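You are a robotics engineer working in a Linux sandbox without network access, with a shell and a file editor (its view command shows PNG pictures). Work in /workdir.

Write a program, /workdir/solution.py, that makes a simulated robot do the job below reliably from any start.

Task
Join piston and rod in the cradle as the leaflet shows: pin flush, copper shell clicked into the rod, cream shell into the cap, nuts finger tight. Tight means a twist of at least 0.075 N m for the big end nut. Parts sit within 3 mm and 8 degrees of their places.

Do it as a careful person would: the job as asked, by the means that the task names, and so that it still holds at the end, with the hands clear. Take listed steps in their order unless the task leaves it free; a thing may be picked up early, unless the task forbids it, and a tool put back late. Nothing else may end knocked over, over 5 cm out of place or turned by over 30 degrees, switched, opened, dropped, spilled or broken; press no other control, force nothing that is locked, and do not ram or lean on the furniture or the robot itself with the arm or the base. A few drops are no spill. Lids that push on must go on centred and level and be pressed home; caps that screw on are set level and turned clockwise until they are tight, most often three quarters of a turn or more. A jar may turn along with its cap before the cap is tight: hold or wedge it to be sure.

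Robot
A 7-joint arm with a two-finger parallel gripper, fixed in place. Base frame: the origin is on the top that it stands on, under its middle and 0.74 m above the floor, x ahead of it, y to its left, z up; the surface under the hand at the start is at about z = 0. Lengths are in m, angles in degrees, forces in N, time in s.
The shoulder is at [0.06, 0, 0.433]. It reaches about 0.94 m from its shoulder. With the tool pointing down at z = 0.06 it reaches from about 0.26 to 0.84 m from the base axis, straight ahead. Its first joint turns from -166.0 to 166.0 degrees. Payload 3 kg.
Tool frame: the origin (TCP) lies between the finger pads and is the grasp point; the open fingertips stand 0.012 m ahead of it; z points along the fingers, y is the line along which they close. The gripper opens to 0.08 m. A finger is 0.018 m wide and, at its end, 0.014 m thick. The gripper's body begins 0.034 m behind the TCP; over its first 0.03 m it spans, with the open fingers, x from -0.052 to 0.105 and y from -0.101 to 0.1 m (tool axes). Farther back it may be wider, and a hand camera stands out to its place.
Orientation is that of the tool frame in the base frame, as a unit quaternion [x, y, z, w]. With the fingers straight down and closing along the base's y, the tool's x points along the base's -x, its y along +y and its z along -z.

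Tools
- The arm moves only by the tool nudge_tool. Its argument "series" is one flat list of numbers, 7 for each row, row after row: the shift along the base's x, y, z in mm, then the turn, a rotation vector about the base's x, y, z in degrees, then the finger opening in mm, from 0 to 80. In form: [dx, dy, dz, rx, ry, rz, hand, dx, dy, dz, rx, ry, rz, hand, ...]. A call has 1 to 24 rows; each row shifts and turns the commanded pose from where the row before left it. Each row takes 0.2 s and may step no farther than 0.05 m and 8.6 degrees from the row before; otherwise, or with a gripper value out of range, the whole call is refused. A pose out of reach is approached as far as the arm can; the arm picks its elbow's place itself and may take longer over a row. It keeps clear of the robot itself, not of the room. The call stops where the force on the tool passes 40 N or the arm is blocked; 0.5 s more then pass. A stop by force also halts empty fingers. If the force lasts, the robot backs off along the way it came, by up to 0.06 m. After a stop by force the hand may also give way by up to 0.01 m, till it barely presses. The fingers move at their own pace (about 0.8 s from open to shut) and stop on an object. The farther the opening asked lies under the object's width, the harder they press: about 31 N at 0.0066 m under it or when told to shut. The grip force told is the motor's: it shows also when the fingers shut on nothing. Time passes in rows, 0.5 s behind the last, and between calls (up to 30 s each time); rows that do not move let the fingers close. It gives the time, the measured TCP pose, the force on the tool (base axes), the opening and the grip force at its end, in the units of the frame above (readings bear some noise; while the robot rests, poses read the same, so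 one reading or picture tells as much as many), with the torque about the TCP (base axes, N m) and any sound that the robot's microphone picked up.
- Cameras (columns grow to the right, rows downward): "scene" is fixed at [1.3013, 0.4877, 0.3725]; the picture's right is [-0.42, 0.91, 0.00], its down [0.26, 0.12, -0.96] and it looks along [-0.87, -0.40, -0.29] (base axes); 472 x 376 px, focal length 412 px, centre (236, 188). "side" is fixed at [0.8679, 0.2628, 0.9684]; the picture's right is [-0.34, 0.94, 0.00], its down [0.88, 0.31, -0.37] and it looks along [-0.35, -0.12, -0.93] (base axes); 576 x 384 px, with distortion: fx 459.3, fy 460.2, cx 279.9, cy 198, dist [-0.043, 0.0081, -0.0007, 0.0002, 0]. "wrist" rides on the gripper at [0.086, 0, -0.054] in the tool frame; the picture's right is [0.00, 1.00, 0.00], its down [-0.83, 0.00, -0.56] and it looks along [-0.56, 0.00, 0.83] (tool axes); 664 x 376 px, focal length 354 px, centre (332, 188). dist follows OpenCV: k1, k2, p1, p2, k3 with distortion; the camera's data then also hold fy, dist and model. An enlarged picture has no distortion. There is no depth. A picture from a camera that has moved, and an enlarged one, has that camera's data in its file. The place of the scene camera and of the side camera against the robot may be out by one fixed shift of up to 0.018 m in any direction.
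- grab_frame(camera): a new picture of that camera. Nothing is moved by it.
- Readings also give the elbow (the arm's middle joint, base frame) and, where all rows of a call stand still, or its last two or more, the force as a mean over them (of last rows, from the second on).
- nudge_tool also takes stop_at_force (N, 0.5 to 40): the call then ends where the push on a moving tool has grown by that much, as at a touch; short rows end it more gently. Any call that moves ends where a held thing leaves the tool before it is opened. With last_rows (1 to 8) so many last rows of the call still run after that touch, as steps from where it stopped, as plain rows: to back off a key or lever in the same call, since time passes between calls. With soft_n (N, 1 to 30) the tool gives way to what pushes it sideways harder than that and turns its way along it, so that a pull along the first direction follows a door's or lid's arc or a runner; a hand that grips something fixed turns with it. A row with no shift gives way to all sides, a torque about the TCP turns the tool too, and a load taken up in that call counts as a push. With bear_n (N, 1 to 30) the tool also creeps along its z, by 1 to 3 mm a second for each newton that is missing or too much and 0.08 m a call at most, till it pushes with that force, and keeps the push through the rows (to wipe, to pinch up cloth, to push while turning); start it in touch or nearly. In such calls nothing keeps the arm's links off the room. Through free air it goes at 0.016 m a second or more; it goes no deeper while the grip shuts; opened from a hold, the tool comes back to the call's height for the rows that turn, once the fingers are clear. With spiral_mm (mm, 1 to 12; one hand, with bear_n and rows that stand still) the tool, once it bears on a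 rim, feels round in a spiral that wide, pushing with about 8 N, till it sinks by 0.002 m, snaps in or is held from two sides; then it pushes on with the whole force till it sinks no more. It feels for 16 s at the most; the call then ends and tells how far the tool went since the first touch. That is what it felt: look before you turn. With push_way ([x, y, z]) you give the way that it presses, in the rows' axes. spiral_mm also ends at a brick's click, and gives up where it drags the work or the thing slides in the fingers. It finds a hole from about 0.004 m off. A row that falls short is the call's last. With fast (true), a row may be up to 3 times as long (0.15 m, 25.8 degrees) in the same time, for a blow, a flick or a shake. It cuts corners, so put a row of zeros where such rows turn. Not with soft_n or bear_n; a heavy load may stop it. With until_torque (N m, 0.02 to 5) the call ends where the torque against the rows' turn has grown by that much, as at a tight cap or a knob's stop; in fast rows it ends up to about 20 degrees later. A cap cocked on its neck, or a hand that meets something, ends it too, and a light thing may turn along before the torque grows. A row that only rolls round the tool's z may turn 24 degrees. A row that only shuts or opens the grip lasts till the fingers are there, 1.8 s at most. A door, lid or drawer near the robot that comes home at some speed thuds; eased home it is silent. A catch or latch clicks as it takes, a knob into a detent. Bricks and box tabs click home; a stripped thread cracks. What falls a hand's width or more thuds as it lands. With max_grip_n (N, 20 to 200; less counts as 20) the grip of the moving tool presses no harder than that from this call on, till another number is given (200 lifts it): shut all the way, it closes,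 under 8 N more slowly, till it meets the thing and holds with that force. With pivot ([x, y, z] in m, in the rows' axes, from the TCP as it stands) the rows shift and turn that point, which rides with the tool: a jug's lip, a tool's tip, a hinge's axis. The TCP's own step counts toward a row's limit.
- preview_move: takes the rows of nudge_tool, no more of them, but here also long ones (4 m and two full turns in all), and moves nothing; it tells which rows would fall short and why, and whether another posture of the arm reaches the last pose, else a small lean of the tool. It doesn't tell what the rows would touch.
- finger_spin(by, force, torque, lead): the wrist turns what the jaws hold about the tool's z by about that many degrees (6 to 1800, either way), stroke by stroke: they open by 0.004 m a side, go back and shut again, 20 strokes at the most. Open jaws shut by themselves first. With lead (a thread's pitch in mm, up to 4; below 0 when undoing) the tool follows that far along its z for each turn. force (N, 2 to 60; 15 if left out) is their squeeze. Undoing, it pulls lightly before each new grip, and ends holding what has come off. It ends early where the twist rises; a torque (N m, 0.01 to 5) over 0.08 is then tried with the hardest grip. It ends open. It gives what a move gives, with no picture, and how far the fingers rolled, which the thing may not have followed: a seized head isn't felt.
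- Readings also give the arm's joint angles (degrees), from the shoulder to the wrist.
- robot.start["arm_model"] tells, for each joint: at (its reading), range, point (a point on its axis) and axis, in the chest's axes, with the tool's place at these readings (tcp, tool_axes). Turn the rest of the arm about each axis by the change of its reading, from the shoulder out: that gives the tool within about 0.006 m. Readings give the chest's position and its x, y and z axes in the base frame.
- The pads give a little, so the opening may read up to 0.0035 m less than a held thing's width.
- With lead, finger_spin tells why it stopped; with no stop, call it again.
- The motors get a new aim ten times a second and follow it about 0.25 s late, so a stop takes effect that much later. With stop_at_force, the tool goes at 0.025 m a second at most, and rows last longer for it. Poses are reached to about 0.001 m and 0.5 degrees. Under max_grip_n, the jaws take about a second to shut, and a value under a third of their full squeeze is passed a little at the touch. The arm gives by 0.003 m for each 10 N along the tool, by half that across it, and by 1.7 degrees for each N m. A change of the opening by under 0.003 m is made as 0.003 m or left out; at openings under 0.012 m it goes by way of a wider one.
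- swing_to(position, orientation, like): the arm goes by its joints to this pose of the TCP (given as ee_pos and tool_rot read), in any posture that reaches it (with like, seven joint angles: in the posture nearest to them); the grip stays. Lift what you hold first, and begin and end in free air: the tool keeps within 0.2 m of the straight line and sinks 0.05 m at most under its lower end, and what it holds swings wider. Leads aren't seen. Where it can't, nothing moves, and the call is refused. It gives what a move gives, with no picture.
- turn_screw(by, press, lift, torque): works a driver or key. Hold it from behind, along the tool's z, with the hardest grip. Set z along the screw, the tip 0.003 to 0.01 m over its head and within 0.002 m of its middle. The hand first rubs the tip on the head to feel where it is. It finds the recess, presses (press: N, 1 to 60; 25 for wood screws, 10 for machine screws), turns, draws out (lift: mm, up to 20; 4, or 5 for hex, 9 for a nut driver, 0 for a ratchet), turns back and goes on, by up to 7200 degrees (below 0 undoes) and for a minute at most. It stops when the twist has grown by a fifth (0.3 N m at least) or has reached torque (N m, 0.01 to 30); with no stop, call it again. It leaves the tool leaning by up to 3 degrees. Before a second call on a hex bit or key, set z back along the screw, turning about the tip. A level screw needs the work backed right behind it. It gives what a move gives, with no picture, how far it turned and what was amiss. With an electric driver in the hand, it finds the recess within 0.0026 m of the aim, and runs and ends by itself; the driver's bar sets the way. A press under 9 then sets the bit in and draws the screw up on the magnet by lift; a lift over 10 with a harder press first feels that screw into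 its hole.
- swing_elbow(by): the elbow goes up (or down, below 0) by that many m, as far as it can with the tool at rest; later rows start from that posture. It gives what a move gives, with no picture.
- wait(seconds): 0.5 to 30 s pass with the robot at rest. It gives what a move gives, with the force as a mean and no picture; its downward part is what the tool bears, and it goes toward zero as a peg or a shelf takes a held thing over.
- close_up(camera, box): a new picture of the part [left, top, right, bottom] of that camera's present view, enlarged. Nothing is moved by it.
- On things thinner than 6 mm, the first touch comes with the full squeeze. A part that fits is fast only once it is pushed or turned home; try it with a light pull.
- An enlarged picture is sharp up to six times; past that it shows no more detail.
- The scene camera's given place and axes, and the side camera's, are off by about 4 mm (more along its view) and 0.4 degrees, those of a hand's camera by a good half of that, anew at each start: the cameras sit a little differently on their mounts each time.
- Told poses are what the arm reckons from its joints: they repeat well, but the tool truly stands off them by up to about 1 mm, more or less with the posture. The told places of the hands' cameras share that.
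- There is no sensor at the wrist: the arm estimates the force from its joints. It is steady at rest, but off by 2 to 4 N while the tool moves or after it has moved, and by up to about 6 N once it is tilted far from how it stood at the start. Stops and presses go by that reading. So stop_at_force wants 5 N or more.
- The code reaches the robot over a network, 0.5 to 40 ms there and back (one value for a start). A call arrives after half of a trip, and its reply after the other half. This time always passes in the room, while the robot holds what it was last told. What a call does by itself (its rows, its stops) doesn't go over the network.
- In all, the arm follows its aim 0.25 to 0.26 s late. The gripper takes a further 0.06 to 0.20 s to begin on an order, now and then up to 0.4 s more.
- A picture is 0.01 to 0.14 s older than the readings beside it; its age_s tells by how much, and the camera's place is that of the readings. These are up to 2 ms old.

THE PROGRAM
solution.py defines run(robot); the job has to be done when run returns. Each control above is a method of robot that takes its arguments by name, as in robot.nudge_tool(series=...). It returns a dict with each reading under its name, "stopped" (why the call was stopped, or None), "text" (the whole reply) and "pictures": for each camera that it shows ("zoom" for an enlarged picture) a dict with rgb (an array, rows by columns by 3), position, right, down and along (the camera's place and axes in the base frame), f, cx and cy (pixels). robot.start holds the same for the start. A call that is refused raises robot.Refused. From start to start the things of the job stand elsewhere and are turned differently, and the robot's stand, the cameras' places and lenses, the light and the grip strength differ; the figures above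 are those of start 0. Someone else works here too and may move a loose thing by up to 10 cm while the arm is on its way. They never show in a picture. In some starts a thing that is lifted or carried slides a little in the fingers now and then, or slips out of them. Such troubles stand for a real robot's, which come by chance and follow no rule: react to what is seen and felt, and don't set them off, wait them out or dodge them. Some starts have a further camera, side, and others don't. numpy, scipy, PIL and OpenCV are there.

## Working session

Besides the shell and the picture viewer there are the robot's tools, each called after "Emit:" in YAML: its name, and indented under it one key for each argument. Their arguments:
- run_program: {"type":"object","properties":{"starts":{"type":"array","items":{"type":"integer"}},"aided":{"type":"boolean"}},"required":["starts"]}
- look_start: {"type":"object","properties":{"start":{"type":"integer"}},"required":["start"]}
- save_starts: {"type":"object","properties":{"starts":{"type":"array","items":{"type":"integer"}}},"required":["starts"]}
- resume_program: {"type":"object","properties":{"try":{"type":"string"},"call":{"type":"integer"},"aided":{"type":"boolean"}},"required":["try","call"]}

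Start 0 reads:
clock: 0.0
ee_pos: [0.5139, 0.0007, 0.3145]
tool_rot: [0.0, 1.0, 0.0, 0.0]
force: [0.0, 0.0, 0.0]
wrist_torque: [0.0, 0.0, 0.0]
opening: 0.0799
grasp_force: 0.1
joint angles: [6.4, -5.8, -6.3, 144.5, -1.0, 41.2, 0.8]
elbow: [0.111, -0.0028, 0.756]
chest position: [0.0001, -0.0001, 0.4331]
chest axes: [[1.0, 0.0004, 0.0], [-0.0004, 1.0, 0.0], [0.0, 0.0, 1.0]]
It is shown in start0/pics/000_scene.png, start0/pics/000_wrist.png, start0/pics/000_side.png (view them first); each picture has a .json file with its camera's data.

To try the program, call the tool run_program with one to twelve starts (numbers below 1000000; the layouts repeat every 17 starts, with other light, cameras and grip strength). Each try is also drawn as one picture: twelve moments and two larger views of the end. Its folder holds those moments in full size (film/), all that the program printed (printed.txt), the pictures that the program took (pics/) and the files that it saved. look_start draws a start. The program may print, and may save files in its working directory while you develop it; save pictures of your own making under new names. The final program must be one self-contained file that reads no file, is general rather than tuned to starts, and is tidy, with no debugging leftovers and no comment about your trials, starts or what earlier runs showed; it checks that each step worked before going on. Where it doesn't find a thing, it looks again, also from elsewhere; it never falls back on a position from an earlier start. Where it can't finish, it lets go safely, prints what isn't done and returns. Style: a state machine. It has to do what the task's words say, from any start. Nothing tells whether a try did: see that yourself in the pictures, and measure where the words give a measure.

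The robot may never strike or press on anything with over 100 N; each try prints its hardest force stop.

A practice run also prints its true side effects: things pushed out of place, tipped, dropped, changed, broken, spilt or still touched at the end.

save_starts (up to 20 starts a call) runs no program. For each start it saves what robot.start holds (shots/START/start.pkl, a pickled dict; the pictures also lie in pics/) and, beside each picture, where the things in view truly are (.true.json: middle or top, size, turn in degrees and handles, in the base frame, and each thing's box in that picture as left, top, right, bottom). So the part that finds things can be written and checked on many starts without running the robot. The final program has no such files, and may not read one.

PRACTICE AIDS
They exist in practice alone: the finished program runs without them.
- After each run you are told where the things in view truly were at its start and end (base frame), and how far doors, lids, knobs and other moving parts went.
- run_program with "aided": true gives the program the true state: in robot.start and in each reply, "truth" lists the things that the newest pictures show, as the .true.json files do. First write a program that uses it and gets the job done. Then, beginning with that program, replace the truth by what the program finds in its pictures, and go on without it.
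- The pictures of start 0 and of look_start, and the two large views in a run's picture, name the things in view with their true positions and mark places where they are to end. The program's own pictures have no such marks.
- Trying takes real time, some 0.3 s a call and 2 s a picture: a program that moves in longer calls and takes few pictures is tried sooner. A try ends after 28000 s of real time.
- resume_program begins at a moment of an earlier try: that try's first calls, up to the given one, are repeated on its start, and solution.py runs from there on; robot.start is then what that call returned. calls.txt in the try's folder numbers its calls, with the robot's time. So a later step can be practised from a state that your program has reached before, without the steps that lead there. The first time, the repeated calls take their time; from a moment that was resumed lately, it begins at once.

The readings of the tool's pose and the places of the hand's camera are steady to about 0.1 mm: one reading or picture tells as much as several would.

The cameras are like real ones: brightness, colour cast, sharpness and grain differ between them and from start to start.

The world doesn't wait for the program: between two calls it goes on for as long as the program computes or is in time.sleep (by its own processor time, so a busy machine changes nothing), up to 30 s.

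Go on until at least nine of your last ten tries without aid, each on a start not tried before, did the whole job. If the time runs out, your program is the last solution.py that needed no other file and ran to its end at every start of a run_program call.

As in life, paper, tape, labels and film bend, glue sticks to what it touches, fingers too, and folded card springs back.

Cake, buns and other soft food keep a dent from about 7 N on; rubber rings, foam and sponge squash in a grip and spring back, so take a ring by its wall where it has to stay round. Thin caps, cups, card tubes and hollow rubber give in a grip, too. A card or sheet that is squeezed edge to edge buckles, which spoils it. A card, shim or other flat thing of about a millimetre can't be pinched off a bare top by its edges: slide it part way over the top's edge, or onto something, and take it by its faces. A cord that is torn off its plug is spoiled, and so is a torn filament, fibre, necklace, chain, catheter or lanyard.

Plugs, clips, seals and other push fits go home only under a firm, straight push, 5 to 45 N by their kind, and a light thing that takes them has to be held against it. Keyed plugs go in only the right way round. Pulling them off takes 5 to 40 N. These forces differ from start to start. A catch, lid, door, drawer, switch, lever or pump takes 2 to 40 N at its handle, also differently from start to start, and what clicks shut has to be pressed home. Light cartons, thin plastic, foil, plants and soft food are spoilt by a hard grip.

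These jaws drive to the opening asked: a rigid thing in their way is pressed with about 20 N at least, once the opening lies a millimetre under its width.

```bash
cd /workdir; ls -laR . | head -50; cat start0/pics/*.json
```

```text
.:
total 16
drwxr-xr-x  4 agent agent 4096 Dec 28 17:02 .
drwxr-xr-x 22 root  root  4096 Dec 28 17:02 ..
drwxr-xr-x  2 agent agent 4096 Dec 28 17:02 pics
drwxr-xr-x  3 agent agent 4096 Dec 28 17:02 start0

./pics:
total 8
drwxr-xr-x 2 agent agent 4096 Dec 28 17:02 .
drwxr-xr-x 4 agent agent 4096 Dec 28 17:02 ..

./start0:
total 12
drwxr-xr-x 3 agent agent 4096 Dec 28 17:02 .
drwxr-xr-x 4 agent agent 4096 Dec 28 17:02 ..
drwxr-xr-x 2 agent agent 4096 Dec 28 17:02 pics

./start0/pics:
total 948
drwxr-xr-x 2 agent agent   4096 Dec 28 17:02 .
drwxr-xr-x 3 agent agent   4096 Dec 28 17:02 ..
-rw-r--r-- 1 agent agent    197 Jan  1  1970 000_scene.json
-rw-r--r-- 1 agent agent 319901 Jan  1  1970 000_scene.png
-rw-r--r-- 1 agent agent    275 Jan  1  1970 000_side.json
-rw-r--r-- 1 agent agent 323512 Jan  1  1970 000_side.png
-rw-r--r-- 1 agent agent    195 Jan  1  1970 000_wrist.json
-rw-r--r-- 1 agent agent 299724 Jan  1  1970 000_wrist.png
{"position": [1.3013, 0.4877, 0.3725], "right": [-0.4218, 0.9067, 0.0], "down": [0.259, 0.1205, -0.9583], "along": [-0.8689, -0.4042, -0.2857], "f": 412.2, "cx": 236.0, "cy": 188.0, "age_s": 0.087}{"position": [0.8679, 0.2628, 0.9684], "right": [-0.3356, 0.942, 0.0], "down": [0.8752, 0.3118, -0.3699], "along": [-0.3485, -0.1242, -0.9291], "f": 459.3, "cx": 279.9, "cy": 198.0, "fy": 460.2, "dist": [-0.043, 0.0081, -0.0007, 0.0002, 0], "model": "radial", "age_s": 0.071}{"position": [0.4284, 0.001, 0.369], "right": [0.0008, 1.0, -0.0003], "down": [0.8273, -0.0005, 0.5617], "along": [0.5617, -0.0006, -0.8273], "f":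 354.3, "cx": 332.0, "cy": 188.0, "age_s": 0.018}
```

View /workdir/start0/pics/000_scene.png

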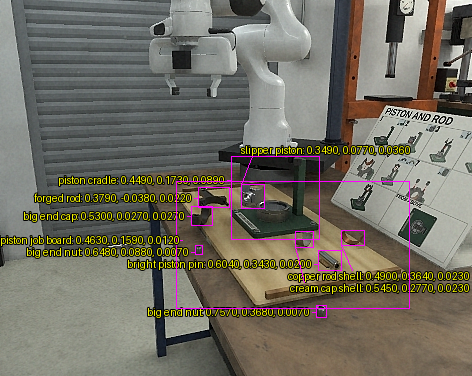

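View /workdir/start0/pics/000_wrist.png

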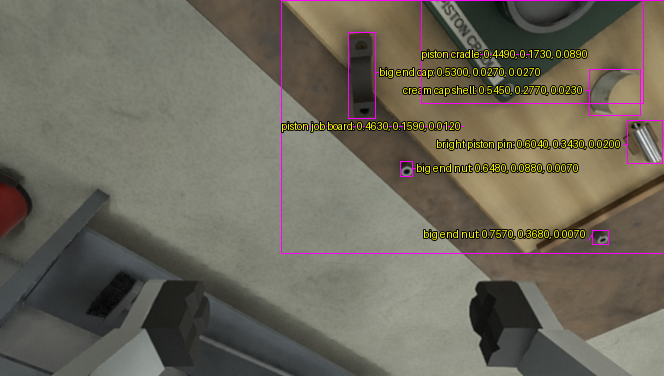

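View /workdir/start0/pics/000_side.png

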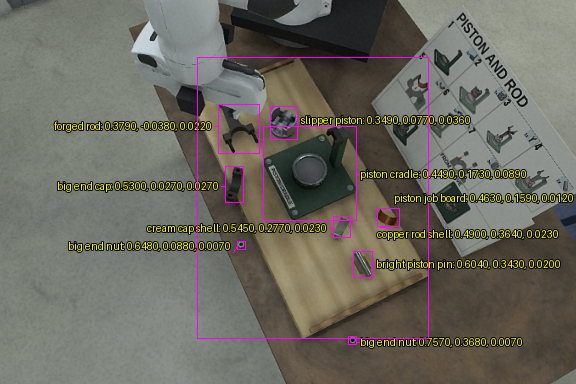

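Emit:
save_starts:
  starts: [0,1,2,3,4,5,6,7,8,9,10,11,12,13,14,15,16]

```text
shots/0: start.pkl, pics/000_scene.true.json, pics/000_wrist.true.json, pics/000_side.true.json
shots/1: start.pkl, pics/000_scene.true.json, pics/000_wrist.true.json, pics/000_side.true.json
shots/2: start.pkl, pics/000_scene.true.json, pics/000_wrist.true.json, pics/000_side.true.json
shots/3: start.pkl, pics/000_scene.true.json, pics/000_wrist.true.json, pics/000_side.true.json
shots/4: start.pkl, pics/000_scene.true.json, pics/000_wrist.true.json, pics/000_side.true.json
shots/5: start.pkl, pics/000_scene.true.json, pics/000_wrist.true.json, pics/000_side.true.json
shots/6: start.pkl, pics/000_scene.true.json, pics/000_wrist.true.json, pics/000_side.true.json
shots/7: start.pkl, pics/000_scene.true.json, pics/000_wrist.true.json, pics/000_side.true.json
shots/8: start.pkl, pics/000_scene.true.json, pics/000_wrist.true.json, pics/000_side.true.json
shots/9: start.pkl, pics/000_scene.true.json, pics/000_wrist.true.json, pics/000_side.true.json
shots/10: start.pkl, pics/000_scene.true.json, pics/000_wrist.true.json, pics/000_side.true.json
shots/11: start.pkl, pics/000_scene.true.json, pics/000_wrist.true.json, pics/000_side.true.json
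shots/12: start.pkl, pics/000_scene.true.json, pics/000_wrist.true.json, pics/000_side.true.json
shots/13: start.pkl, pics/000_scene.true.json, pics/000_wrist.true.json, pics/000_side.true.json
shots/14: start.pkl, pics/000_scene.true.json, pics/000_wrist.true.json, pics/000_side.true.json
shots/15: start.pkl, pics/000_scene.true.json, pics/000_wrist.true.json, pics/000_side.true.json
shots/16: start.pkl, pics/000_scene.true.json, pics/000_wrist.true.json, pics/000_side.true.json
```

```bash
cd /workdir; ls -R shots | head -40; cat shots/0/pics/*side.true.json; nproc; free -g; python3 -c "import cv2,scipy,numpy,sys;print(cv2.__version__,scipy.__version__,numpy.__version__,sys.version)"; pip list 2>/dev/null
```

```text
shots:
0
1
10
11
12
13
14
15
16
2
3
4
5
6
7
8
9

shots/0:
pics
start.pkl

shots/0/pics:
000_scene.json
000_scene.png
000_scene.true.json
000_side.json
000_side.png
000_side.true.json
000_wrist.json
000_wrist.png
000_wrist.true.json

shots/1:
pics
start.pkl

shots/1/pics:
000_scene.json
{"time_s": 0.0, "things": [{"name": "slipper piston", "centre": [0.349, 0.077, 0.036], "size": [0.062, 0.062, 0.047], "yaw": -10.0, "tilt": 0, "foot_top_z": [0.012, 0.059], "box": [270, 106, 297, 139]}, {"name": "forged rod", "centre": [0.379, -0.038, 0.022], "size": [0.02, 0.074, 0.147], "yaw": -53.0, "tilt": 90, "foot_top_z": [0.012, 0.032], "box": [218, 104, 259, 153]}, {"name": "bright piston pin", "centre": [0.604, 0.343, 0.02], "size": [0.016, 0.016, 0.054], "yaw": -41.0, "tilt": 90, "foot_top_z": [0.012, 0.028], "box": [353, 251, 372, 277]}, {"name": "big end cap", "centre": [0.53, 0.027, 0.027], "size": [0.02, 0.075, 0.03], "yaw": 96.0, "tilt": 0, "foot_top_z": [0.012, 0.042], "box": [225, 166, 243, 202]}, {"name": "copper rod shell", "centre": [0.49, 0.364, 0.023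], "size": [0.02, 0.044, 0.021], "yaw": -9.0, "tilt": 0, "foot_top_z": [0.012, 0.033], "box": [377, 208, 399, 226]}, {"name": "cream cap shell", "centre": [0.545, 0.277, 0.023], "size": [0.02, 0.044, 0.021], "yaw": -100.0, "tilt": 0, "foot_top_z": [0.012, 0.033], "box": [333, 216, 350, 237]}, {"name": "big end nut", "centre": [0.648, 0.088, 0.007], "size": [0.013, 0.015, 0.013], "yaw": -86.0, "tilt": 0, "foot_top_z": [0.0, 0.013], "box": [237, 241, 245, 249]}, {"name": "big end nut", "centre": [0.757, 0.368, 0.007], "size": [0.013, 0.015, 0.013], "yaw": -45.0, "tilt": 0, "foot_top_z": [0.0, 0.013], "box": [348, 336, 356, 344]}, {"name": "piston cradle", "centre": [0.449, 0.173, 0.089], "size": [0.16, 0.16, 0.154], "yaw": 45.0, "tilt": 0, "foot_top_z": [0.012, 0.166], "box": [263, 126, 356, 220]}, {"name": "piston job board", "centre": [0.463, 0.159, 0.012], "size": [0.62, 0.3, 0.024], "yaw": 45.0, "tilt": 0, "foot_top_z": [0.0, 0.024], "box": [197, 57, 428, 338]}]}2
               total        used        free      shared  buff/cache   available
Mem:               3           0           3           0           0           3
Swap:              0           0           0
4.12.0 1.16.1 2.3.5 3.13.15 (main, Aug  5 2026, 12:25:43) [GCC 15.3.0]
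```

```bash
cd /workdir; pip list 2>/dev/null | head -50; which gcc g++ cc; python3 - <<'E'
import pickle,json,numpy as np
s=pickle.load(open('shots/0/start.pkl','rb'))
for k,v in s.items():
    if k=='pictures':
        for c,p in v.items():
            print(c,{a:(b.shape if a=='rgb' else b) for a,b in p.items()})
    else: print(k,v)
for i in range(17):
    s=pickle.load(open(f'shots/{i}/start.pkl','rb'))
    print('==',i,s['ee_pos'],list(s['pictures']),[ (c,p['rgb'].shape,np.round(p['position'],2).tolist(),p['f']) for c,p in s['pictures'].items()])
    th={}
    for c in ['side','scene','wrist']:
        for t in json.load(open(f'shots/{i}/pics/000_{c}.true.json'))['things']:
            th[(t['name'],tuple(t['centre']))]=t
    for t in th.values(): print('   ',t['name'],t['centre'],t['size'],t['yaw'],t['tilt'])
E
```

```text
stopped None
text clock: 0.0
ee_pos: [0.5139, 0.0007, 0.3145]
tool_rot: [0.0, 1.0, 0.0, 0.0]
force: [0.0, 0.0, 0.0]
wrist_torque: [0.0, 0.0, 0.0]
opening: 0.0799
grasp_force: 0.1
joint angles: [6.4, -5.8, -6.3, 144.5, -1.0, 41.2, 0.8]
elbow: [0.111, -0.0028, 0.756]
chest position: [0.0001, -0.0001, 0.4331]
chest axes: [[1.0, 0.0004, 0.0], [-0.0004, 1.0, 0.0], [0.0, 0.0, 1.0]]
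clock 0.0
ee_pos [0.5139, 0.0007, 0.3145]
tool_rot [0.0, 1.0, 0.0, 0.0]
force [0.0, 0.0, 0.0]
wrist_torque [0.0, 0.0, 0.0]
opening 0.0799
grasp_force 0.1
joint angles [6.4, -5.8, -6.3, 144.5, -1.0, 41.2, 0.8]
elbow [0.111, -0.0028, 0.756]
chest position [0.0001, -0.0001, 0.4331]
chest axes [[1.0, 0.0004, 0.0], [-0.0004, 1.0, 0.0], [0.0, 0.0, 1.0]]
scene {'position': array([1.3013, 0.4877, 0.3725]), 'right': array([-0.4218,  0.9067,  0.    ]), 'down': array([ 0.259 ,  0.1205, -0.9583]), 'along': array([-0.8689, -0.4042, -0.2857]), 'f': 412.2, 'cx': 236.0, 'cy': 188.0, 'age_s': 0.087, 'rgb': (376, 472, 3)}
wrist {'position': array([0.4284, 0.001 , 0.369 ]), 'right': array([ 8.e-04,  1.e+00, -3.e-04]), 'down': array([ 8.273e-01, -5.000e-04,  5.617e-01]), 'along': array([ 5.617e-01, -6.000e-04, -8.273e-01]), 'f': 354.3, 'cx': 332.0, 'cy': 188.0, 'age_s': 0.018, 'rgb': (376, 664, 3)}
side {'position': array([0.8679, 0.2628, 0.9684]), 'right': array([-0.3356,  0.942 ,  0.    ]), 'down': array([ 0.8752,  0.3118, -0.3699]), 'along': array([-0.3485, -0.1242, -0.9291]), 'f': 459.3, 'cx': 279.9, 'cy': 198.0, 'fy': 460.2, 'dist': array([-0.043 ,  0.0081, -0.0007,  0.0002,  0.    ]), 'model': 'radial', 'age_s': 0.071, 'rgb': (384, 576, 3)}
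arm_model {'at': [6.36, -5.77, -6.33, 144.48, -1.02, 41.21, 0.85], 'range': [[-164.0, 164.0], [-99.0, 99.0], [-164.0, 164.0], [6.0, 174.0], [-164.0, 164.0], [-33.0, 179.0], [-209.0, 119.0]], 'point': [[0.06, 0.0, 0.0], [0.06, 0.0, 0.0], [0.0284, -0.0035, 0.3144], [0.1105, -0.0035, 0.3227], [0.4257, -0.0006, 0.0884], [0.4257, -0.0006, 0.0884], [0.5138, 0.0006, -0.0186]], 'axis': [[0.0, 0.0, 1.0], [-0.1107, 0.9939, 0.0], [-0.0999, -0.0111, 0.9949], [-0.001, 0.9999, 0.0111], [0.6593, 0.009, -0.7518], [-0.0144, 0.9999, -0.0007], [0.0007, -0.0007, -1.0]], 'slides': [False, False, False, False, False, False, False], 'tcp': [0.5139, 0.0005, -0.1186], 'tool_axes': [[-1.0, 0.0004, -0.0007], [0.0004, 1.0, -0.0007], [0.0007, -0.0007, -1.0]]}
== 0 [0.5139, 0.0007, 0.3145] ['scene', 'wrist', 'side'] [('scene', (376, 472, 3), [1.3, 0.49, 0.37], 412.2), ('wrist', (376, 664, 3), [0.43, 0.0, 0.37], 354.3), ('side', (384, 576, 3), [0.87, 0.26, 0.97], 459.3)]
    slipper piston [0.349, 0.077, 0.036] [0.062, 0.062, 0.047] -10.0 0
    forged rod [0.379, -0.038, 0.022] [0.02, 0.074, 0.147] -53.0 90
    bright piston pin [0.604, 0.343, 0.02] [0.016, 0.016, 0.054] -41.0 90
    big end cap [0.53, 0.027, 0.027] [0.02, 0.075, 0.03] 96.0 0
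    copper rod shell [0.49, 0.364, 0.023] [0.02, 0.044, 0.021] -9.0 0
    cream cap shell [0.545, 0.277, 0.023] [0.02, 0.044, 0.021] -100.0 0
    big end nut [0.648, 0.088, 0.007] [0.013, 0.015, 0.013] -86.0 0
    big end nut [0.757, 0.368, 0.007] [0.013, 0.015, 0.013] -45.0 0
    piston cradle [0.449, 0.173, 0.089] [0.16, 0.16, 0.154] 45.0 0
    piston job board [0.463, 0.159, 0.012] [0.62, 0.3, 0.024] 45.0 0
== 1 [0.3808, 0.3531, 0.3054] ['scene', 'wrist', 'side'] [('scene', (376, 472, 3), [1.27, 0.46, 0.33], 482.9), ('wrist', (376, 664, 3), [0.29, 0.35, 0.36], 354.3), ('side', (384, 576, 3), [0.52, 0.1, 1.01], 433.2)]
    slipper piston [0.181, 0.305, 0.036] [0.062, 0.062, 0.047] -27.0 0
    forged rod [0.273, 0.139, 0.022] [0.02, 0.074, 0.147] -54.0 90
    bright piston pin [0.499, 0.52, 0.02] [0.016, 0.016, 0.054] -43.0 90
    big end cap [0.457, 0.483, 0.027] [0.02, 0.075, 0.03] 38.0 0
    copper rod shell [0.562, 0.307, 0.011] [0.02, 0.044, 0.021] 152.0 0
    cream cap shell [0.426, 0.438, 0.023] [0.02, 0.044, 0.021] 79.0 0
    big end nut [0.489, 0.346, 0.019] [0.013, 0.015, 0.013] 69.0 0
    big end nut [0.715, 0.483, 0.007] [0.013, 0.015, 0.013] -142.0 0
    piston cradle [0.343, 0.35, 0.089] [0.16, 0.16, 0.154] 45.0 0
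    piston job board [0.357, 0.336, 0.012] [0.62, 0.3, 0.024] 45.0 0
    piston leaflet [0.192, 0.617, 0.133] [0.42, 0.193, 0.265] 56.0 0
== 2 [0.4869, 0.276, 0.278] ['scene', 'wrist', 'side'] [('scene', (376, 472, 3), [1.23, 0.45, 0.45], 516.5), ('wrist', (376, 664, 3), [0.4, 0.28, 0.33], 354.3), ('side', (384, 576, 3), [0.58, 0.17, 1.0], 434.9)]
    slipper piston [0.314, 0.18, 0.036] [0.062, 0.062, 0.047] 161.0 0
    forged rod [0.379, 0.033, 0.022] [0.02, 0.074, 0.147] -54.0 90
    bright piston pin [0.604, 0.414, 0.02] [0.016, 0.016, 0.054] -42.0 90
    big end cap [0.546, 0.16, 0.027] [0.02, 0.075, 0.03] 88.0 0
    copper rod shell [0.525, 0.401, 0.023] [0.02, 0.044, 0.021] -59.0 0
    cream cap shell [0.625, 0.208, 0.023] [0.02, 0.044, 0.021] -143.0 0
    big end nut [0.633, 0.543, 0.007] [0.013, 0.015, 0.013] 97.0 0
    big end nut [0.601, 0.311, 0.019] [0.013, 0.015, 0.013] -44.0 0
    piston cradle [0.449, 0.244, 0.089] [0.16, 0.16, 0.154] 45.0 0
    piston job board [0.463, 0.23, 0.012] [0.62, 0.3, 0.024] 45.0 0
    piston leaflet [0.179, 0.432, 0.133] [0.42, 0.193, 0.265] 38.0 0
== 3 [0.3578, 0.2791, 0.3053] ['scene', 'wrist', 'side'] [('scene', (376, 472, 3), [0.51, 1.16, 0.37], 502.2), ('wrist', (376, 664, 3), [0.27, 0.28, 0.36], 354.3), ('side', (384, 576, 3), [0.4, 0.44, 0.97], 417.3)]
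    slipper piston [0.219, 0.31, 0.036] [0.062, 0.062, 0.047] 179.0 0
    forged rod [0.345, 0.241, 0.022] [0.02, 0.074, 0.147] -9.0 90
    bright piston pin [0.235, 0.67, 0.02] [0.016, 0.016, 0.054] 2.0 90
    big end cap [0.434, 0.58, 0.017] [0.02, 0.075, 0.03] -51.0 12
    copper rod shell [0.149, 0.565, 0.023] [0.02, 0.044, 0.021] 1.0 0
    cream cap shell [0.349, 0.599, 0.023] [0.02, 0.044, 0.021] 28.0 0
    big end nut [0.217, 0.57, 0.019] [0.013, 0.015, 0.013] 40.0 0
    big end nut [0.435, 0.432, 0.007] [0.013, 0.015, 0.013] 175.0 90
    piston cradle [0.245, 0.44, 0.089] [0.16, 0.16, 0.154] 90.0 0
    piston job board [0.265, 0.44, 0.012] [0.62, 0.3, 0.024] 90.0 0
== 4 [0.476, 0.0241, 0.3193] ['scene', 'wrist', 'side'] [('scene', (376, 472, 3), [1.14, 0.58, 0.48], 441.8), ('wrist', (376, 664, 3), [0.39, 0.02, 0.37], 354.3), ('side', (384, 576, 3), [0.76, 0.3, 0.95], 442.7)]
    slipper piston [0.262, 0.134, 0.036] [0.062, 0.062, 0.047] 45.0 0
    forged rod [0.344, 0.068, 0.022] [0.02, 0.074, 0.147] -52.0 90
    bright piston pin [0.569, 0.449, 0.02] [0.016, 0.016, 0.054] -42.0 90
    big end cap [0.445, 0.419, 0.027] [0.02, 0.075, 0.03] -160.0 0
    copper rod shell [0.591, 0.276, 0.023] [0.02, 0.044, 0.021] -63.0 0
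    cream cap shell [0.465, 0.108, 0.023] [0.02, 0.044, 0.021] 58.0 0
    big end nut [0.57, 0.155, 0.007] [0.013, 0.015, 0.013] 156.0 0
    big end nut [0.515, 0.418, 0.019] [0.013, 0.015, 0.013] -18.0 0
    piston cradle [0.414, 0.279, 0.089] [0.16, 0.16, 0.154] 45.0 0
    piston job board [0.428, 0.265, 0.012] [0.62, 0.3, 0.024] 45.0 0
== 5 [0.4831, 0.0461, 0.3383] ['scene', 'wrist', 'side'] [('scene', (376, 472, 3), [1.18, -0.57, 0.47], 423.8), ('wrist', (376, 664, 3), [0.4, 0.05, 0.39], 354.3), ('side', (384, 576, 3), [0.27, -0.32, 1.04], 336.7)]
    slipper piston [0.283, 0.06, 0.036] [0.062, 0.062, 0.047] 4.0 0
    forged rod [0.241, -0.095, 0.022] [0.02, 0.074, 0.147] -99.0 90
    bright piston pin [0.67, 0.015, 0.02] [0.016, 0.016, 0.054] -88.0 90
    big end cap [0.511, -0.122, 0.027] [0.02, 0.075, 0.03] -46.0 0
    copper rod shell [0.324, -0.187, 0.01] [0.02, 0.044, 0.021] -85.0 90
    cream cap shell [0.591, -0.175, 0.017] [0.02, 0.044, 0.021] -153.0 50
    big end nut [0.781, 0.124, 0.007] [0.013, 0.015, 0.013] 92.0 0
    big end nut [0.455, -0.196, 0.007] [0.013, 0.015, 0.013] -152.0 0
    piston cradle [0.44, 0.005, 0.089] [0.16, 0.16, 0.154] 0.0 0
    piston job board [0.44, -0.015, 0.012] [0.62, 0.3, 0.024] 0.0 0
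    piston leaflet [0.347, 0.318, 0.133] [0.42, 0.193, 0.265] -7.0 0
== 6 [0.4873, 0.0574, 0.2725] ['scene', 'wrist', 'side'] [('scene', (376, 472, 3), [1.28, 0.41, 0.44], 491.5), ('wrist', (376, 664, 3), [0.4, 0.06, 0.33], 354.3), ('side', (384, 576, 3), [0.68, 0.16, 1.02], 335.8)]
    slipper piston [0.562, 0.227, 0.036] [0.062, 0.062, 0.047] -59.0 0
    forged rod [0.344, 0.068, 0.022] [0.02, 0.074, 0.147] -57.0 90
    bright piston pin [0.569, 0.449, 0.02] [0.016, 0.016, 0.054] -43.0 90
    big end cap [0.285, 0.197, 0.027] [0.02, 0.075, 0.03] -54.0 0
    copper rod shell [0.688, 0.283, 0.011] [0.02, 0.044, 0.021] 37.0 0
    cream cap shell [0.731, 0.339, 0.011] [0.02, 0.044, 0.021] 138.0 0
    big end nut [0.545, 0.378, 0.019] [0.013, 0.015, 0.013] 32.0 0
    big end nut [0.495, 0.419, 0.019] [0.013, 0.015, 0.013] 106.0 0
    piston cradle [0.414, 0.279, 0.089] [0.16, 0.16, 0.154] 45.0 0
    piston job board [0.428, 0.265, 0.012] [0.62, 0.3, 0.024] 45.0 0
== 7 [0.2639, 0.3536, 0.2945] ['scene', 'wrist', 'side'] [('scene', (376, 472, 3), [0.13, -0.56, 0.37], 508.3), ('wrist', (376, 664, 3), [0.18, 0.35, 0.35], 354.3), ('side', (384, 576, 3), [0.83, 0.13, 1.01], 357.5)]
    slipper piston [0.273, 0.211, 0.036] [0.062, 0.062, 0.047] -168.0 0
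    forged rod [0.344, 0.068, 0.022] [0.02, 0.074, 0.147] -52.0 90
    bright piston pin [0.569, 0.449, 0.02] [0.016, 0.016, 0.054] -41.0 90
    big end cap [0.496, 0.183, 0.027] [0.02, 0.075, 0.03] 169.0 0
    copper rod shell [0.506, 0.374, 0.023] [0.02, 0.044, 0.021] 141.0 0
    cream cap shell [0.443, 0.435, 0.023] [0.02, 0.044, 0.021] 18.0 0
    big end nut [0.755, 0.339, 0.007] [0.013, 0.015, 0.013] 176.0 0
    big end nut [0.523, 0.1, 0.007] [0.013, 0.015, 0.013] 127.0 0
    piston leaflet [0.241, 0.549, 0.133] [0.42, 0.193, 0.265] 52.0 0
    piston cradle [0.414, 0.279, 0.089] [0.16, 0.16, 0.154] 45.0 0
    piston job board [0.428, 0.265, 0.012] [0.62, 0.3, 0.024] 45.0 0
== 8 [0.0997, 0.5138, 0.3731] ['scene', 'wrist', 'side'] [('scene', (376, 472, 3), [0.12, -0.49, 0.55], 516.5), ('wrist', (376, 664, 3), [0.01, 0.51, 0.43], 354.3), ('side', (384, 576, 3), [0.53, 0.18, 1.12], 274.5)]
    slipper piston [0.262, 0.134, 0.036] [0.062, 0.062, 0.047] 45.0 0
    forged rod [0.344, 0.068, 0.022] [0.02, 0.074, 0.147] -51.0 90
    bright piston pin [0.569, 0.449, 0.02] [0.016, 0.016, 0.054] -44.0 90
    big end cap [0.54, 0.143, 0.021] [0.02, 0.075, 0.03] 66.0 26
    copper rod shell [0.76, 0.427, 0.011] [0.02, 0.044, 0.021] 96.0 0
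    cream cap shell [0.59, 0.301, 0.023] [0.02, 0.044, 0.021] 152.0 0
    big end nut [0.501, 0.343, 0.019] [0.013, 0.015, 0.013] -121.0 0
    big end nut [0.36, 0.369, 0.019] [0.013, 0.015, 0.013] 117.0 0
    piston leaflet [0.18, 0.498, 0.133] [0.42, 0.193, 0.265] 50.0 0
== 9 [0.4736, -0.1118, 0.311] ['scene', 'wrist', 'side'] [('scene', (376, 472, 3), [1.25, 0.1, 0.4], 438.7), ('wrist', (376, 664, 3), [0.39, -0.11, 0.37], 354.3), ('side', (384, 576, 3), [0.7, -0.01, 0.96], 367.2)]
    slipper piston [0.505, 0.039, 0.032] [0.062, 0.062, 0.047] -63.0 19
    forged rod [0.344, -0.002, 0.022] [0.02, 0.074, 0.147] -72.0 90
    bright piston pin [0.569, 0.379, 0.02] [0.016, 0.016, 0.054] -43.0 90
    big end cap [0.568, 0.129, 0.027] [0.02, 0.075, 0.03] 79.0 0
    copper rod shell [0.636, 0.167, 0.012] [0.02, 0.044, 0.021] 38.0 17
    cream cap shell [0.506, 0.303, 0.023] [0.02, 0.044, 0.021] -33.0 0
    big end nut [0.539, 0.188, 0.019] [0.013, 0.015, 0.013] -108.0 0
    big end nut [0.454, 0.325, 0.019] [0.013, 0.015, 0.013] 96.0 0
    piston cradle [0.414, 0.209, 0.089] [0.16, 0.16, 0.154] 45.0 0
    piston job board [0.428, 0.195, 0.012] [0.62, 0.3, 0.024] 45.0 0
== 10 [0.0622, 0.462, 0.2784] ['scene', 'wrist', 'side'] [('scene', (376, 472, 3), [1.18, 0.54, 0.4], 505.4), ('wrist', (376, 664, 3), [-0.02, 0.46, 0.33], 354.3), ('side', (384, 576, 3), [0.44, 0.15, 1.04], 481.9)]
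    slipper piston [0.12, 0.276, 0.036] [0.062, 0.062, 0.047] 45.0 0
    forged rod [0.203, 0.21, 0.022] [0.02, 0.074, 0.147] -53.0 90
    bright piston pin [0.428, 0.59, 0.02] [0.016, 0.016, 0.054] -42.0 90
    big end cap [0.339, 0.564, 0.027] [0.02, 0.075, 0.03] 133.0 0
    copper rod shell [0.606, 0.479, 0.011] [0.02, 0.044, 0.021] 68.0 0
    cream cap shell [0.42, 0.489, 0.023] [0.02, 0.044, 0.021] -61.0 0
    big end nut [0.444, 0.45, 0.019] [0.013, 0.015, 0.013] 72.0 0
    big end nut [0.393, 0.337, 0.019] [0.013, 0.015, 0.013] 157.0 0
    piston leaflet [0.016, 0.598, 0.133] [0.42, 0.193, 0.265] 33.0 0
    piston cradle [0.272, 0.421, 0.089] [0.16, 0.16, 0.154] 45.0 0
    piston job board [0.286, 0.407, 0.012] [0.62, 0.3, 0.024] 45.0 0
== 11 [0.4946, 0.2329, 0.3509] ['scene', 'wrist', 'side'] [('scene', (376, 472, 3), [-0.22, -0.63, 0.44], 487.9), ('wrist', (376, 664, 3), [0.41, 0.23, 0.41], 354.3), ('side', (384, 576, 3), [0.56, -0.19, 1.03], 450.5)]
    slipper piston [0.23, -0.14, 0.036] [0.062, 0.062, 0.047] 0.0 0
    forged rod [0.241, -0.245, 0.022] [0.02, 0.074, 0.147] -98.0 90
    bright piston pin [0.67, -0.135, 0.02] [0.016, 0.016, 0.054] -87.0 90
    big end cap [0.581, -0.101, 0.027] [0.02, 0.075, 0.03] -57.0 0
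    copper rod shell [0.598, -0.176, 0.023] [0.02, 0.044, 0.021] 74.0 0
    cream cap shell [0.622, -0.354, 0.011] [0.02, 0.044, 0.021] 136.0 0
    big end nut [0.507, -0.283, 0.019] [0.013, 0.015, 0.013] 94.0 0
    big end nut [0.453, -0.336, 0.007] [0.013, 0.015, 0.013] 57.0 0
    piston leaflet [0.446, 0.127, 0.133] [0.42, 0.193, 0.265] -5.0 0which: no gcc in (/usr/local/sbin:/usr/local/bin:/usr/sbin:/usr/bin:/sbin:/bin)
which: no g++ in (/usr/local/sbin:/usr/local/bin:/usr/sbin:/usr/bin:/sbin:/bin)
which: no cc in (/usr/local/sbin:/usr/local/bin:/usr/sbin:/usr/bin:/sbin:/bin)
Traceback (most recent call last):
  File "<stdin>", line 15, in <module>
KeyError: 'size'
```

```bash
cd /workdir; python3 - <<'E'
from PIL import Image
for c in ['side','scene','wrist']:
    ims=[Image.open(f'shots/{i}/pics/000_{c}.png') for i in range(17)]
    W=max(i.width for i in ims);H=max(i.height for i in ims)
    for part,(a,b) in enumerate([(0,9),(9,17)]):
        o=Image.new('RGB',(W*3,H*3))
        for k,im in enumerate(ims[a:b]): o.paste(im,((k%3)*W,(k//3)*H))
        o.save(f'/tmp/m_{c}{part}.png')
E
```

```text
(no output)
```

```bash
cd /workdir; python3 - <<'E'
import pickle,json,numpy as np
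for i in range(11,17):
    s=pickle.load(open(f'shots/{i}/start.pkl','rb'))
    print('==',i,s['ee_pos'],list(s['pictures']),[ (c,p['rgb'].shape,np.round(p['position'],2).tolist(),p['f']) for c,p in s['pictures'].items()])
    th={}
    for c in ['side','scene','wrist']:
        for t in json.load(open(f'shots/{i}/pics/000_{c}.true.json'))['things']:
            th[(t['name'],tuple(t.get('centre',[])))]=t
    for t in th.values():
        if 'size' in t: print('   ',t['name'],t['centre'],t['size'],t['yaw'],t['tilt'])
        else: print('   ',t)
E
```

```text
== 11 [0.4946, 0.2329, 0.3509] ['scene', 'wrist', 'side'] [('scene', (376, 472, 3), [-0.22, -0.63, 0.44], 487.9), ('wrist', (376, 664, 3), [0.41, 0.23, 0.41], 354.3), ('side', (384, 576, 3), [0.56, -0.19, 1.03], 450.5)]
    slipper piston [0.23, -0.14, 0.036] [0.062, 0.062, 0.047] 0.0 0
    forged rod [0.241, -0.245, 0.022] [0.02, 0.074, 0.147] -98.0 90
    bright piston pin [0.67, -0.135, 0.02] [0.016, 0.016, 0.054] -87.0 90
    big end cap [0.581, -0.101, 0.027] [0.02, 0.075, 0.03] -57.0 0
    copper rod shell [0.598, -0.176, 0.023] [0.02, 0.044, 0.021] 74.0 0
    cream cap shell [0.622, -0.354, 0.011] [0.02, 0.044, 0.021] 136.0 0
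    big end nut [0.507, -0.283, 0.019] [0.013, 0.015, 0.013] 94.0 0
    big end nut [0.453, -0.336, 0.007] [0.013, 0.015, 0.013] 57.0 0
    piston leaflet [0.446, 0.127, 0.133] [0.42, 0.193, 0.265] -5.0 0
    {'name': 'crane pump handle', 'centre': [0.88, 0.382, 0.374], 'handles': [[0.88, 0.299, 0.413]], 'moves': 'turns', 'axis': [1.0, 0.0, 0.0], 'pivot': [0.88, 0.53, 0.305], 'now': -0.0, 'shut_open': [0.0, 40.0]}
== 12 [0.4258, 0.1133, 0.3411] ['scene', 'wrist', 'side'] [('scene', (376, 472, 3), [1.26, 0.53, 0.53], 468.4), ('wrist', (376, 664, 3), [0.34, 0.11, 0.4], 354.3), ('side', (384, 576, 3), [0.76, 0.18, 1.02], 390.3)]
    slipper piston [0.303, 0.178, 0.036] [0.062, 0.062, 0.047] -63.0 0
    forged rod [0.344, 0.068, 0.022] [0.02, 0.074, 0.147] -52.0 90
    bright piston pin [0.569, 0.449, 0.02] [0.016, 0.016, 0.054] -41.0 90
    big end cap [0.501, 0.072, 0.015] [0.02, 0.075, 0.03] -44.0 0
    copper rod shell [0.486, 0.148, 0.023] [0.02, 0.044, 0.021] -59.0 0
    cream cap shell [0.599, 0.231, 0.023] [0.02, 0.044, 0.021] 44.0 0
    big end nut [0.738, 0.458, 0.007] [0.013, 0.015, 0.013] 135.0 0
    big end nut [0.615, 0.551, 0.007] [0.013, 0.015, 0.013] 171.0 0
    piston cradle [0.414, 0.279, 0.089] [0.16, 0.16, 0.154] 45.0 0
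    piston job board [0.428, 0.265, 0.012] [0.62, 0.3, 0.024] 45.0 0
== 13 [0.4818, 0.0557, 0.3714] ['scene', 'wrist', 'side'] [('scene', (376, 472, 3), [0.77, 1.06, 0.49], 471.6), ('wrist', (376, 664, 3), [0.4, 0.06, 0.43], 354.3), ('side', (384, 576, 3), [0.71, 0.22, 0.95], 476.4)]
    slipper piston [0.34, 0.23, 0.036] [0.062, 0.062, 0.047] 90.0 0
    forged rod [0.445, 0.241, 0.022] [0.02, 0.074, 0.147] -12.0 90
    bright piston pin [0.335, 0.67, 0.02] [0.016, 0.016, 0.054] 3.0 90
    big end cap [0.508, 0.571, 0.027] [0.02, 0.075, 0.03] 15.0 0
    copper rod shell [0.36, 0.33, 0.023] [0.02, 0.044, 0.021] -92.0 0
    cream cap shell [0.391, 0.575, 0.023] [0.02, 0.044, 0.021] -4.0 0
    big end nut [0.466, 0.361, 0.019] [0.013, 0.015, 0.013] -14.0 0
    big end nut [0.534, 0.47, 0.007] [0.013, 0.015, 0.013] 176.0 0
== 14 [0.422, 0.0144, 0.3647] ['scene', 'wrist', 'side'] [('scene', (376, 472, 3), [1.65, 0.23, 0.39], 516.5), ('wrist', (376, 664, 3), [0.34, 0.01, 0.42], 354.3), ('side', (384, 576, 3), [0.78, 0.28, 0.98], 429.4)]
    slipper piston [0.277, 0.241, 0.036] [0.062, 0.062, 0.047] 45.0 0
    forged rod [0.309, 0.104, 0.022] [0.02, 0.074, 0.147] -52.0 90
    bright piston pin [0.534, 0.485, 0.02] [0.016, 0.016, 0.054] -42.0 90
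    big end cap [0.686, 0.507, 0.015] [0.02, 0.075, 0.03] -167.0 0
    copper rod shell [0.457, 0.125, 0.011] [0.02, 0.044, 0.021] 102.0 0
    cream cap shell [0.41, 0.176, 0.023] [0.02, 0.044, 0.021] -178.0 0
    big end nut [0.538, 0.21, 0.007] [0.013, 0.015, 0.013] 69.0 90
    big end nut [0.616, 0.265, 0.007] [0.013, 0.015, 0.013] -103.0 0
== 15 [0.5073, 0.2365, 0.2698] ['scene', 'wrist', 'side'] [('scene', (376, 472, 3), [1.44, 0.89, 0.39], 516.5), ('wrist', (376, 664, 3), [0.42, 0.24, 0.32], 354.3), ('side', (384, 576, 3), [0.56, 0.28, 1.04], 340.7)]
    slipper piston [0.362, 0.239, 0.036] [0.062, 0.062, 0.047] -12.0 0
    forged rod [0.202, 0.139, 0.022] [0.02, 0.074, 0.147] -65.0 90
    bright piston pin [0.428, 0.52, 0.02] [0.016, 0.016, 0.054] -42.0 90
    big end cap [0.358, 0.45, 0.027] [0.02, 0.075, 0.03] 128.0 0
    copper rod shell [0.604, 0.513, 0.011] [0.02, 0.044, 0.021] -10.0 0
    cream cap shell [0.445, 0.303, 0.023] [0.02, 0.044, 0.021] 27.0 0
    big end nut [0.634, 0.424, 0.007] [0.013, 0.015, 0.013] 142.0 0
    big end nut [0.345, 0.499, 0.019] [0.013, 0.015, 0.013] 46.0 0
    piston job board [0.286, 0.336, 0.012] [0.62, 0.3, 0.024] 45.0 0
    piston cradle [0.272, 0.35, 0.089] [0.16, 0.16, 0.154] 45.0 0
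== 16 [0.4742, 0.1806, 0.272] ['scene', 'wrist', 'side'] [('scene', (376, 472, 3), [1.21, 0.38, 0.45], 474.0), ('wrist', (376, 664, 3), [0.39, 0.18, 0.33], 354.3), ('side', (384, 576, 3), [0.32, 0.37, 1.0], 384.1)]
    slipper piston [0.201, 0.211, 0.036] [0.062, 0.062, 0.047] 67.0 0
    forged rod [0.273, 0.068, 0.022] [0.02, 0.074, 0.147] -57.0 90
    bright piston pin [0.499, 0.449, 0.02] [0.016, 0.016, 0.054] -42.0 90
    big end cap [0.511, 0.243, 0.027] [0.02, 0.075, 0.03] 36.0 0
    copper rod shell [0.477, 0.209, 0.023] [0.02, 0.044, 0.021] 13.0 0
    cream cap shell [0.512, 0.331, 0.023] [0.02, 0.044, 0.021] 85.0 0
    big end nut [0.58, 0.545, 0.007] [0.013, 0.015, 0.013] 18.0 0
    big end nut [0.321, 0.407, 0.019] [0.013, 0.015, 0.013] -71.0 0
    piston cradle [0.343, 0.279, 0.089] [0.16, 0.16, 0.154] 45.0 0
    piston job board [0.357, 0.265, 0.012] [0.62, 0.3, 0.024] 45.0 0
```

View /tmp/m_side0.png

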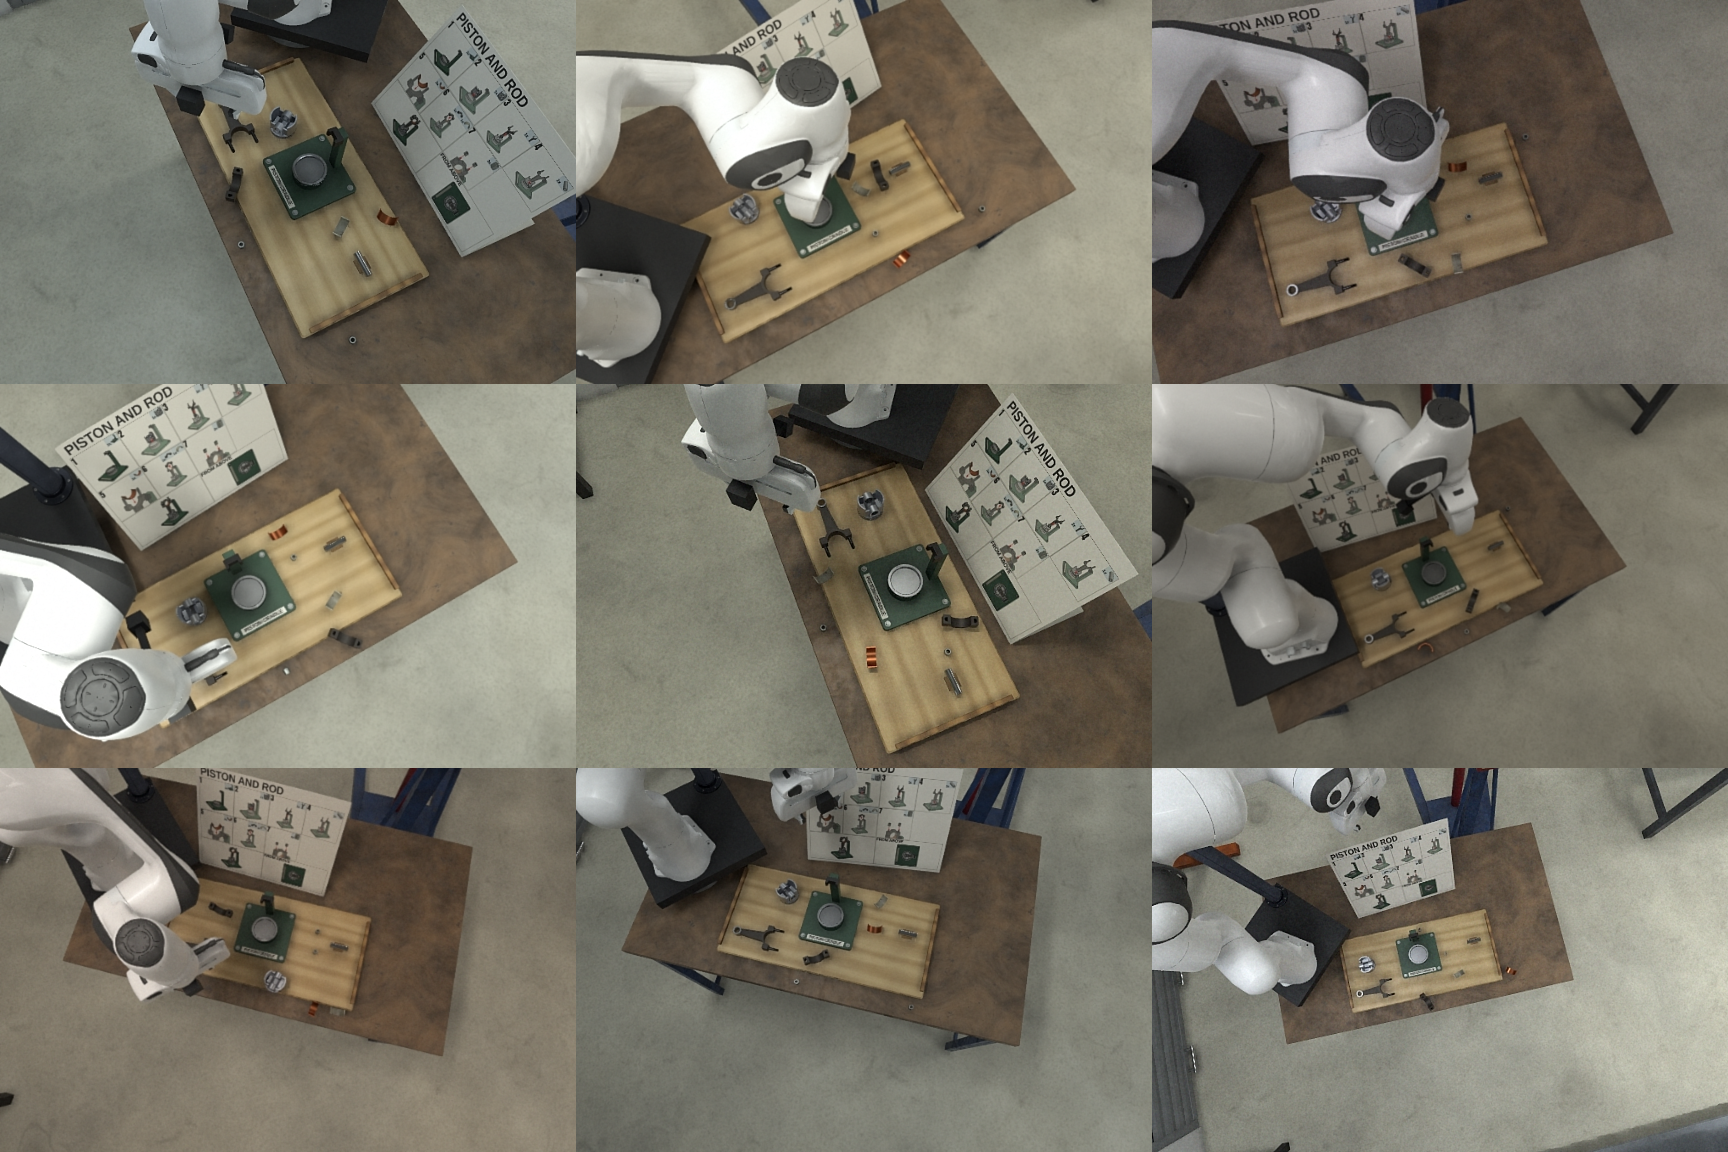

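View /tmp/m_side1.png

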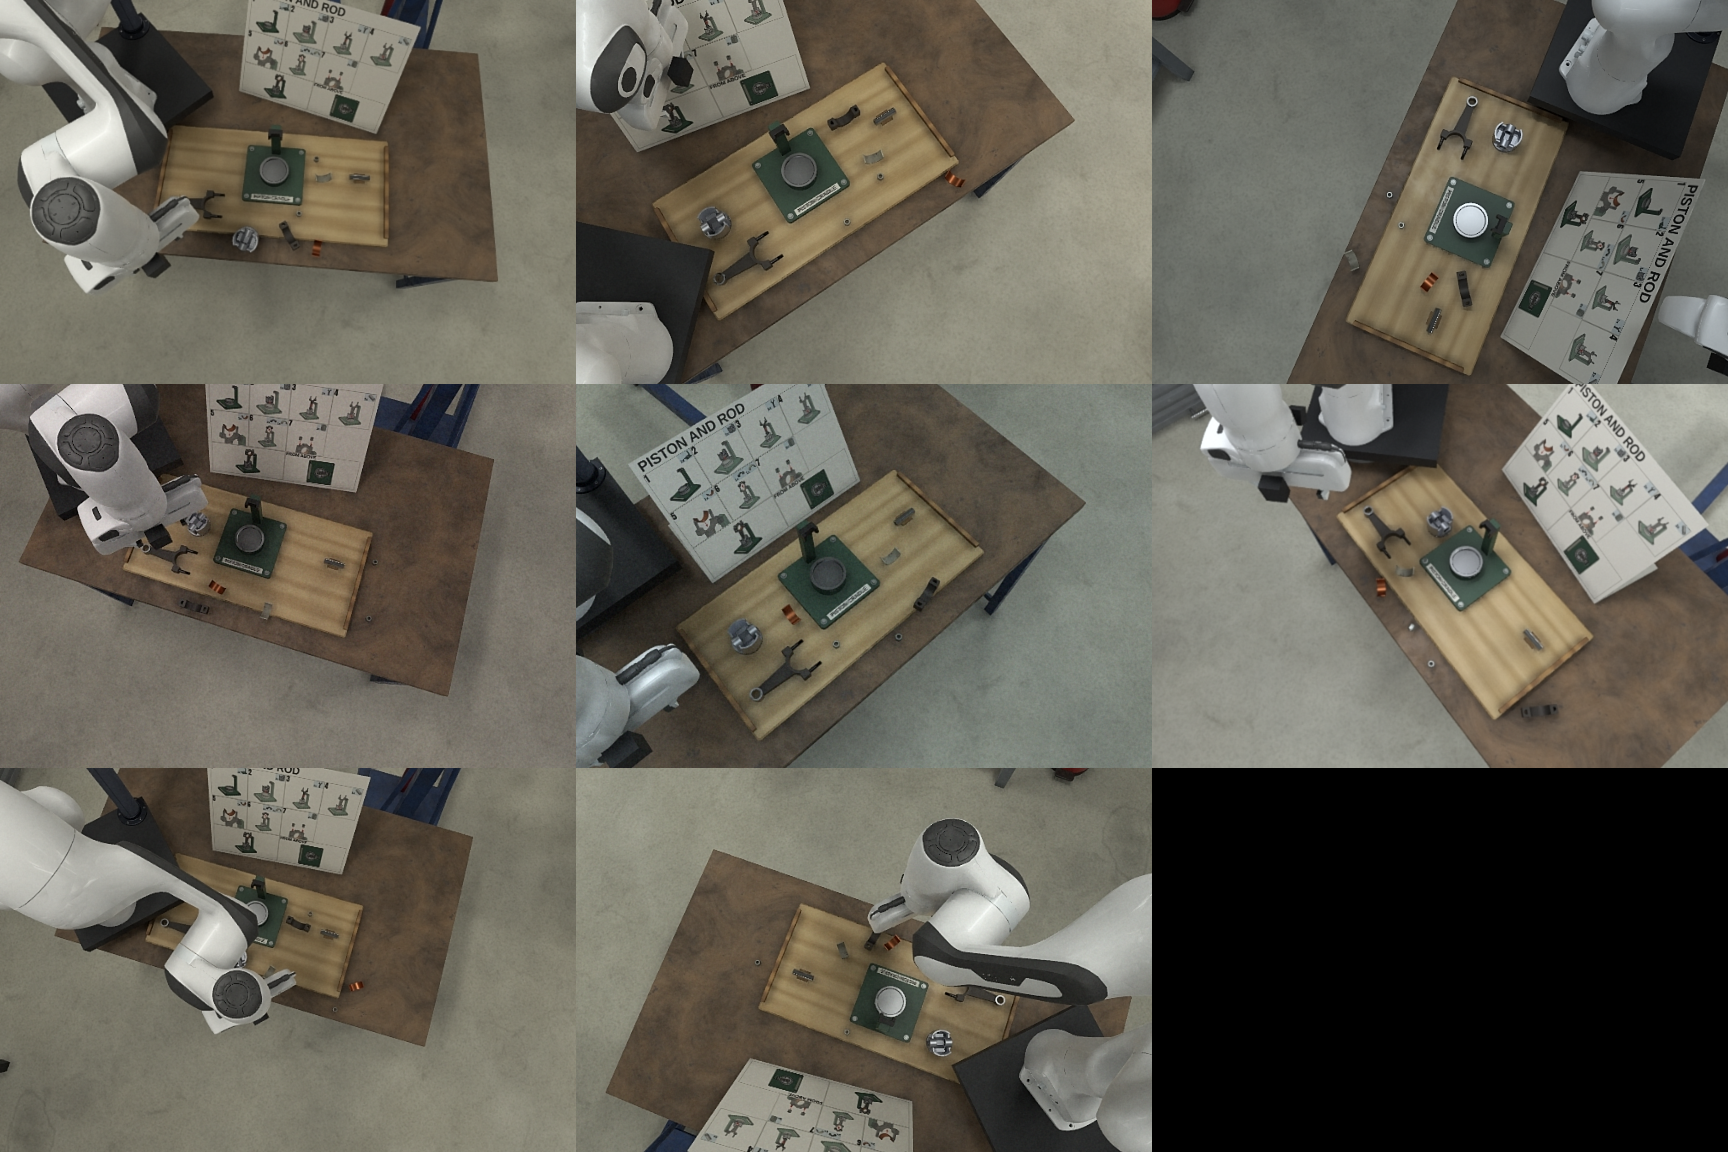

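```bash
cd /workdir; cat > solution.py <<'E'
import numpy as np
from scipy.spatial.transform import Rotation as Rot
def run(robot):
    print(robot.start.keys())
    print(robot.start.get('truth'))
    r=robot.close_up(camera='side',box=[50,0,290,170])
    print(r['text'], r.keys())
    r=robot.close_up(camera='side',box=[60,50,160,130])
    r=robot.close_up(camera='side',box=[140,10,240,90])
    r=robot.close_up(camera='side',box=[90,100,200,190])
    r=robot.close_up(camera='side',box=[180,70,290,150])
    r=robot.grab_frame(camera='wrist')
    print(r['text'], r.keys())
E
```

```text
(no output)
```

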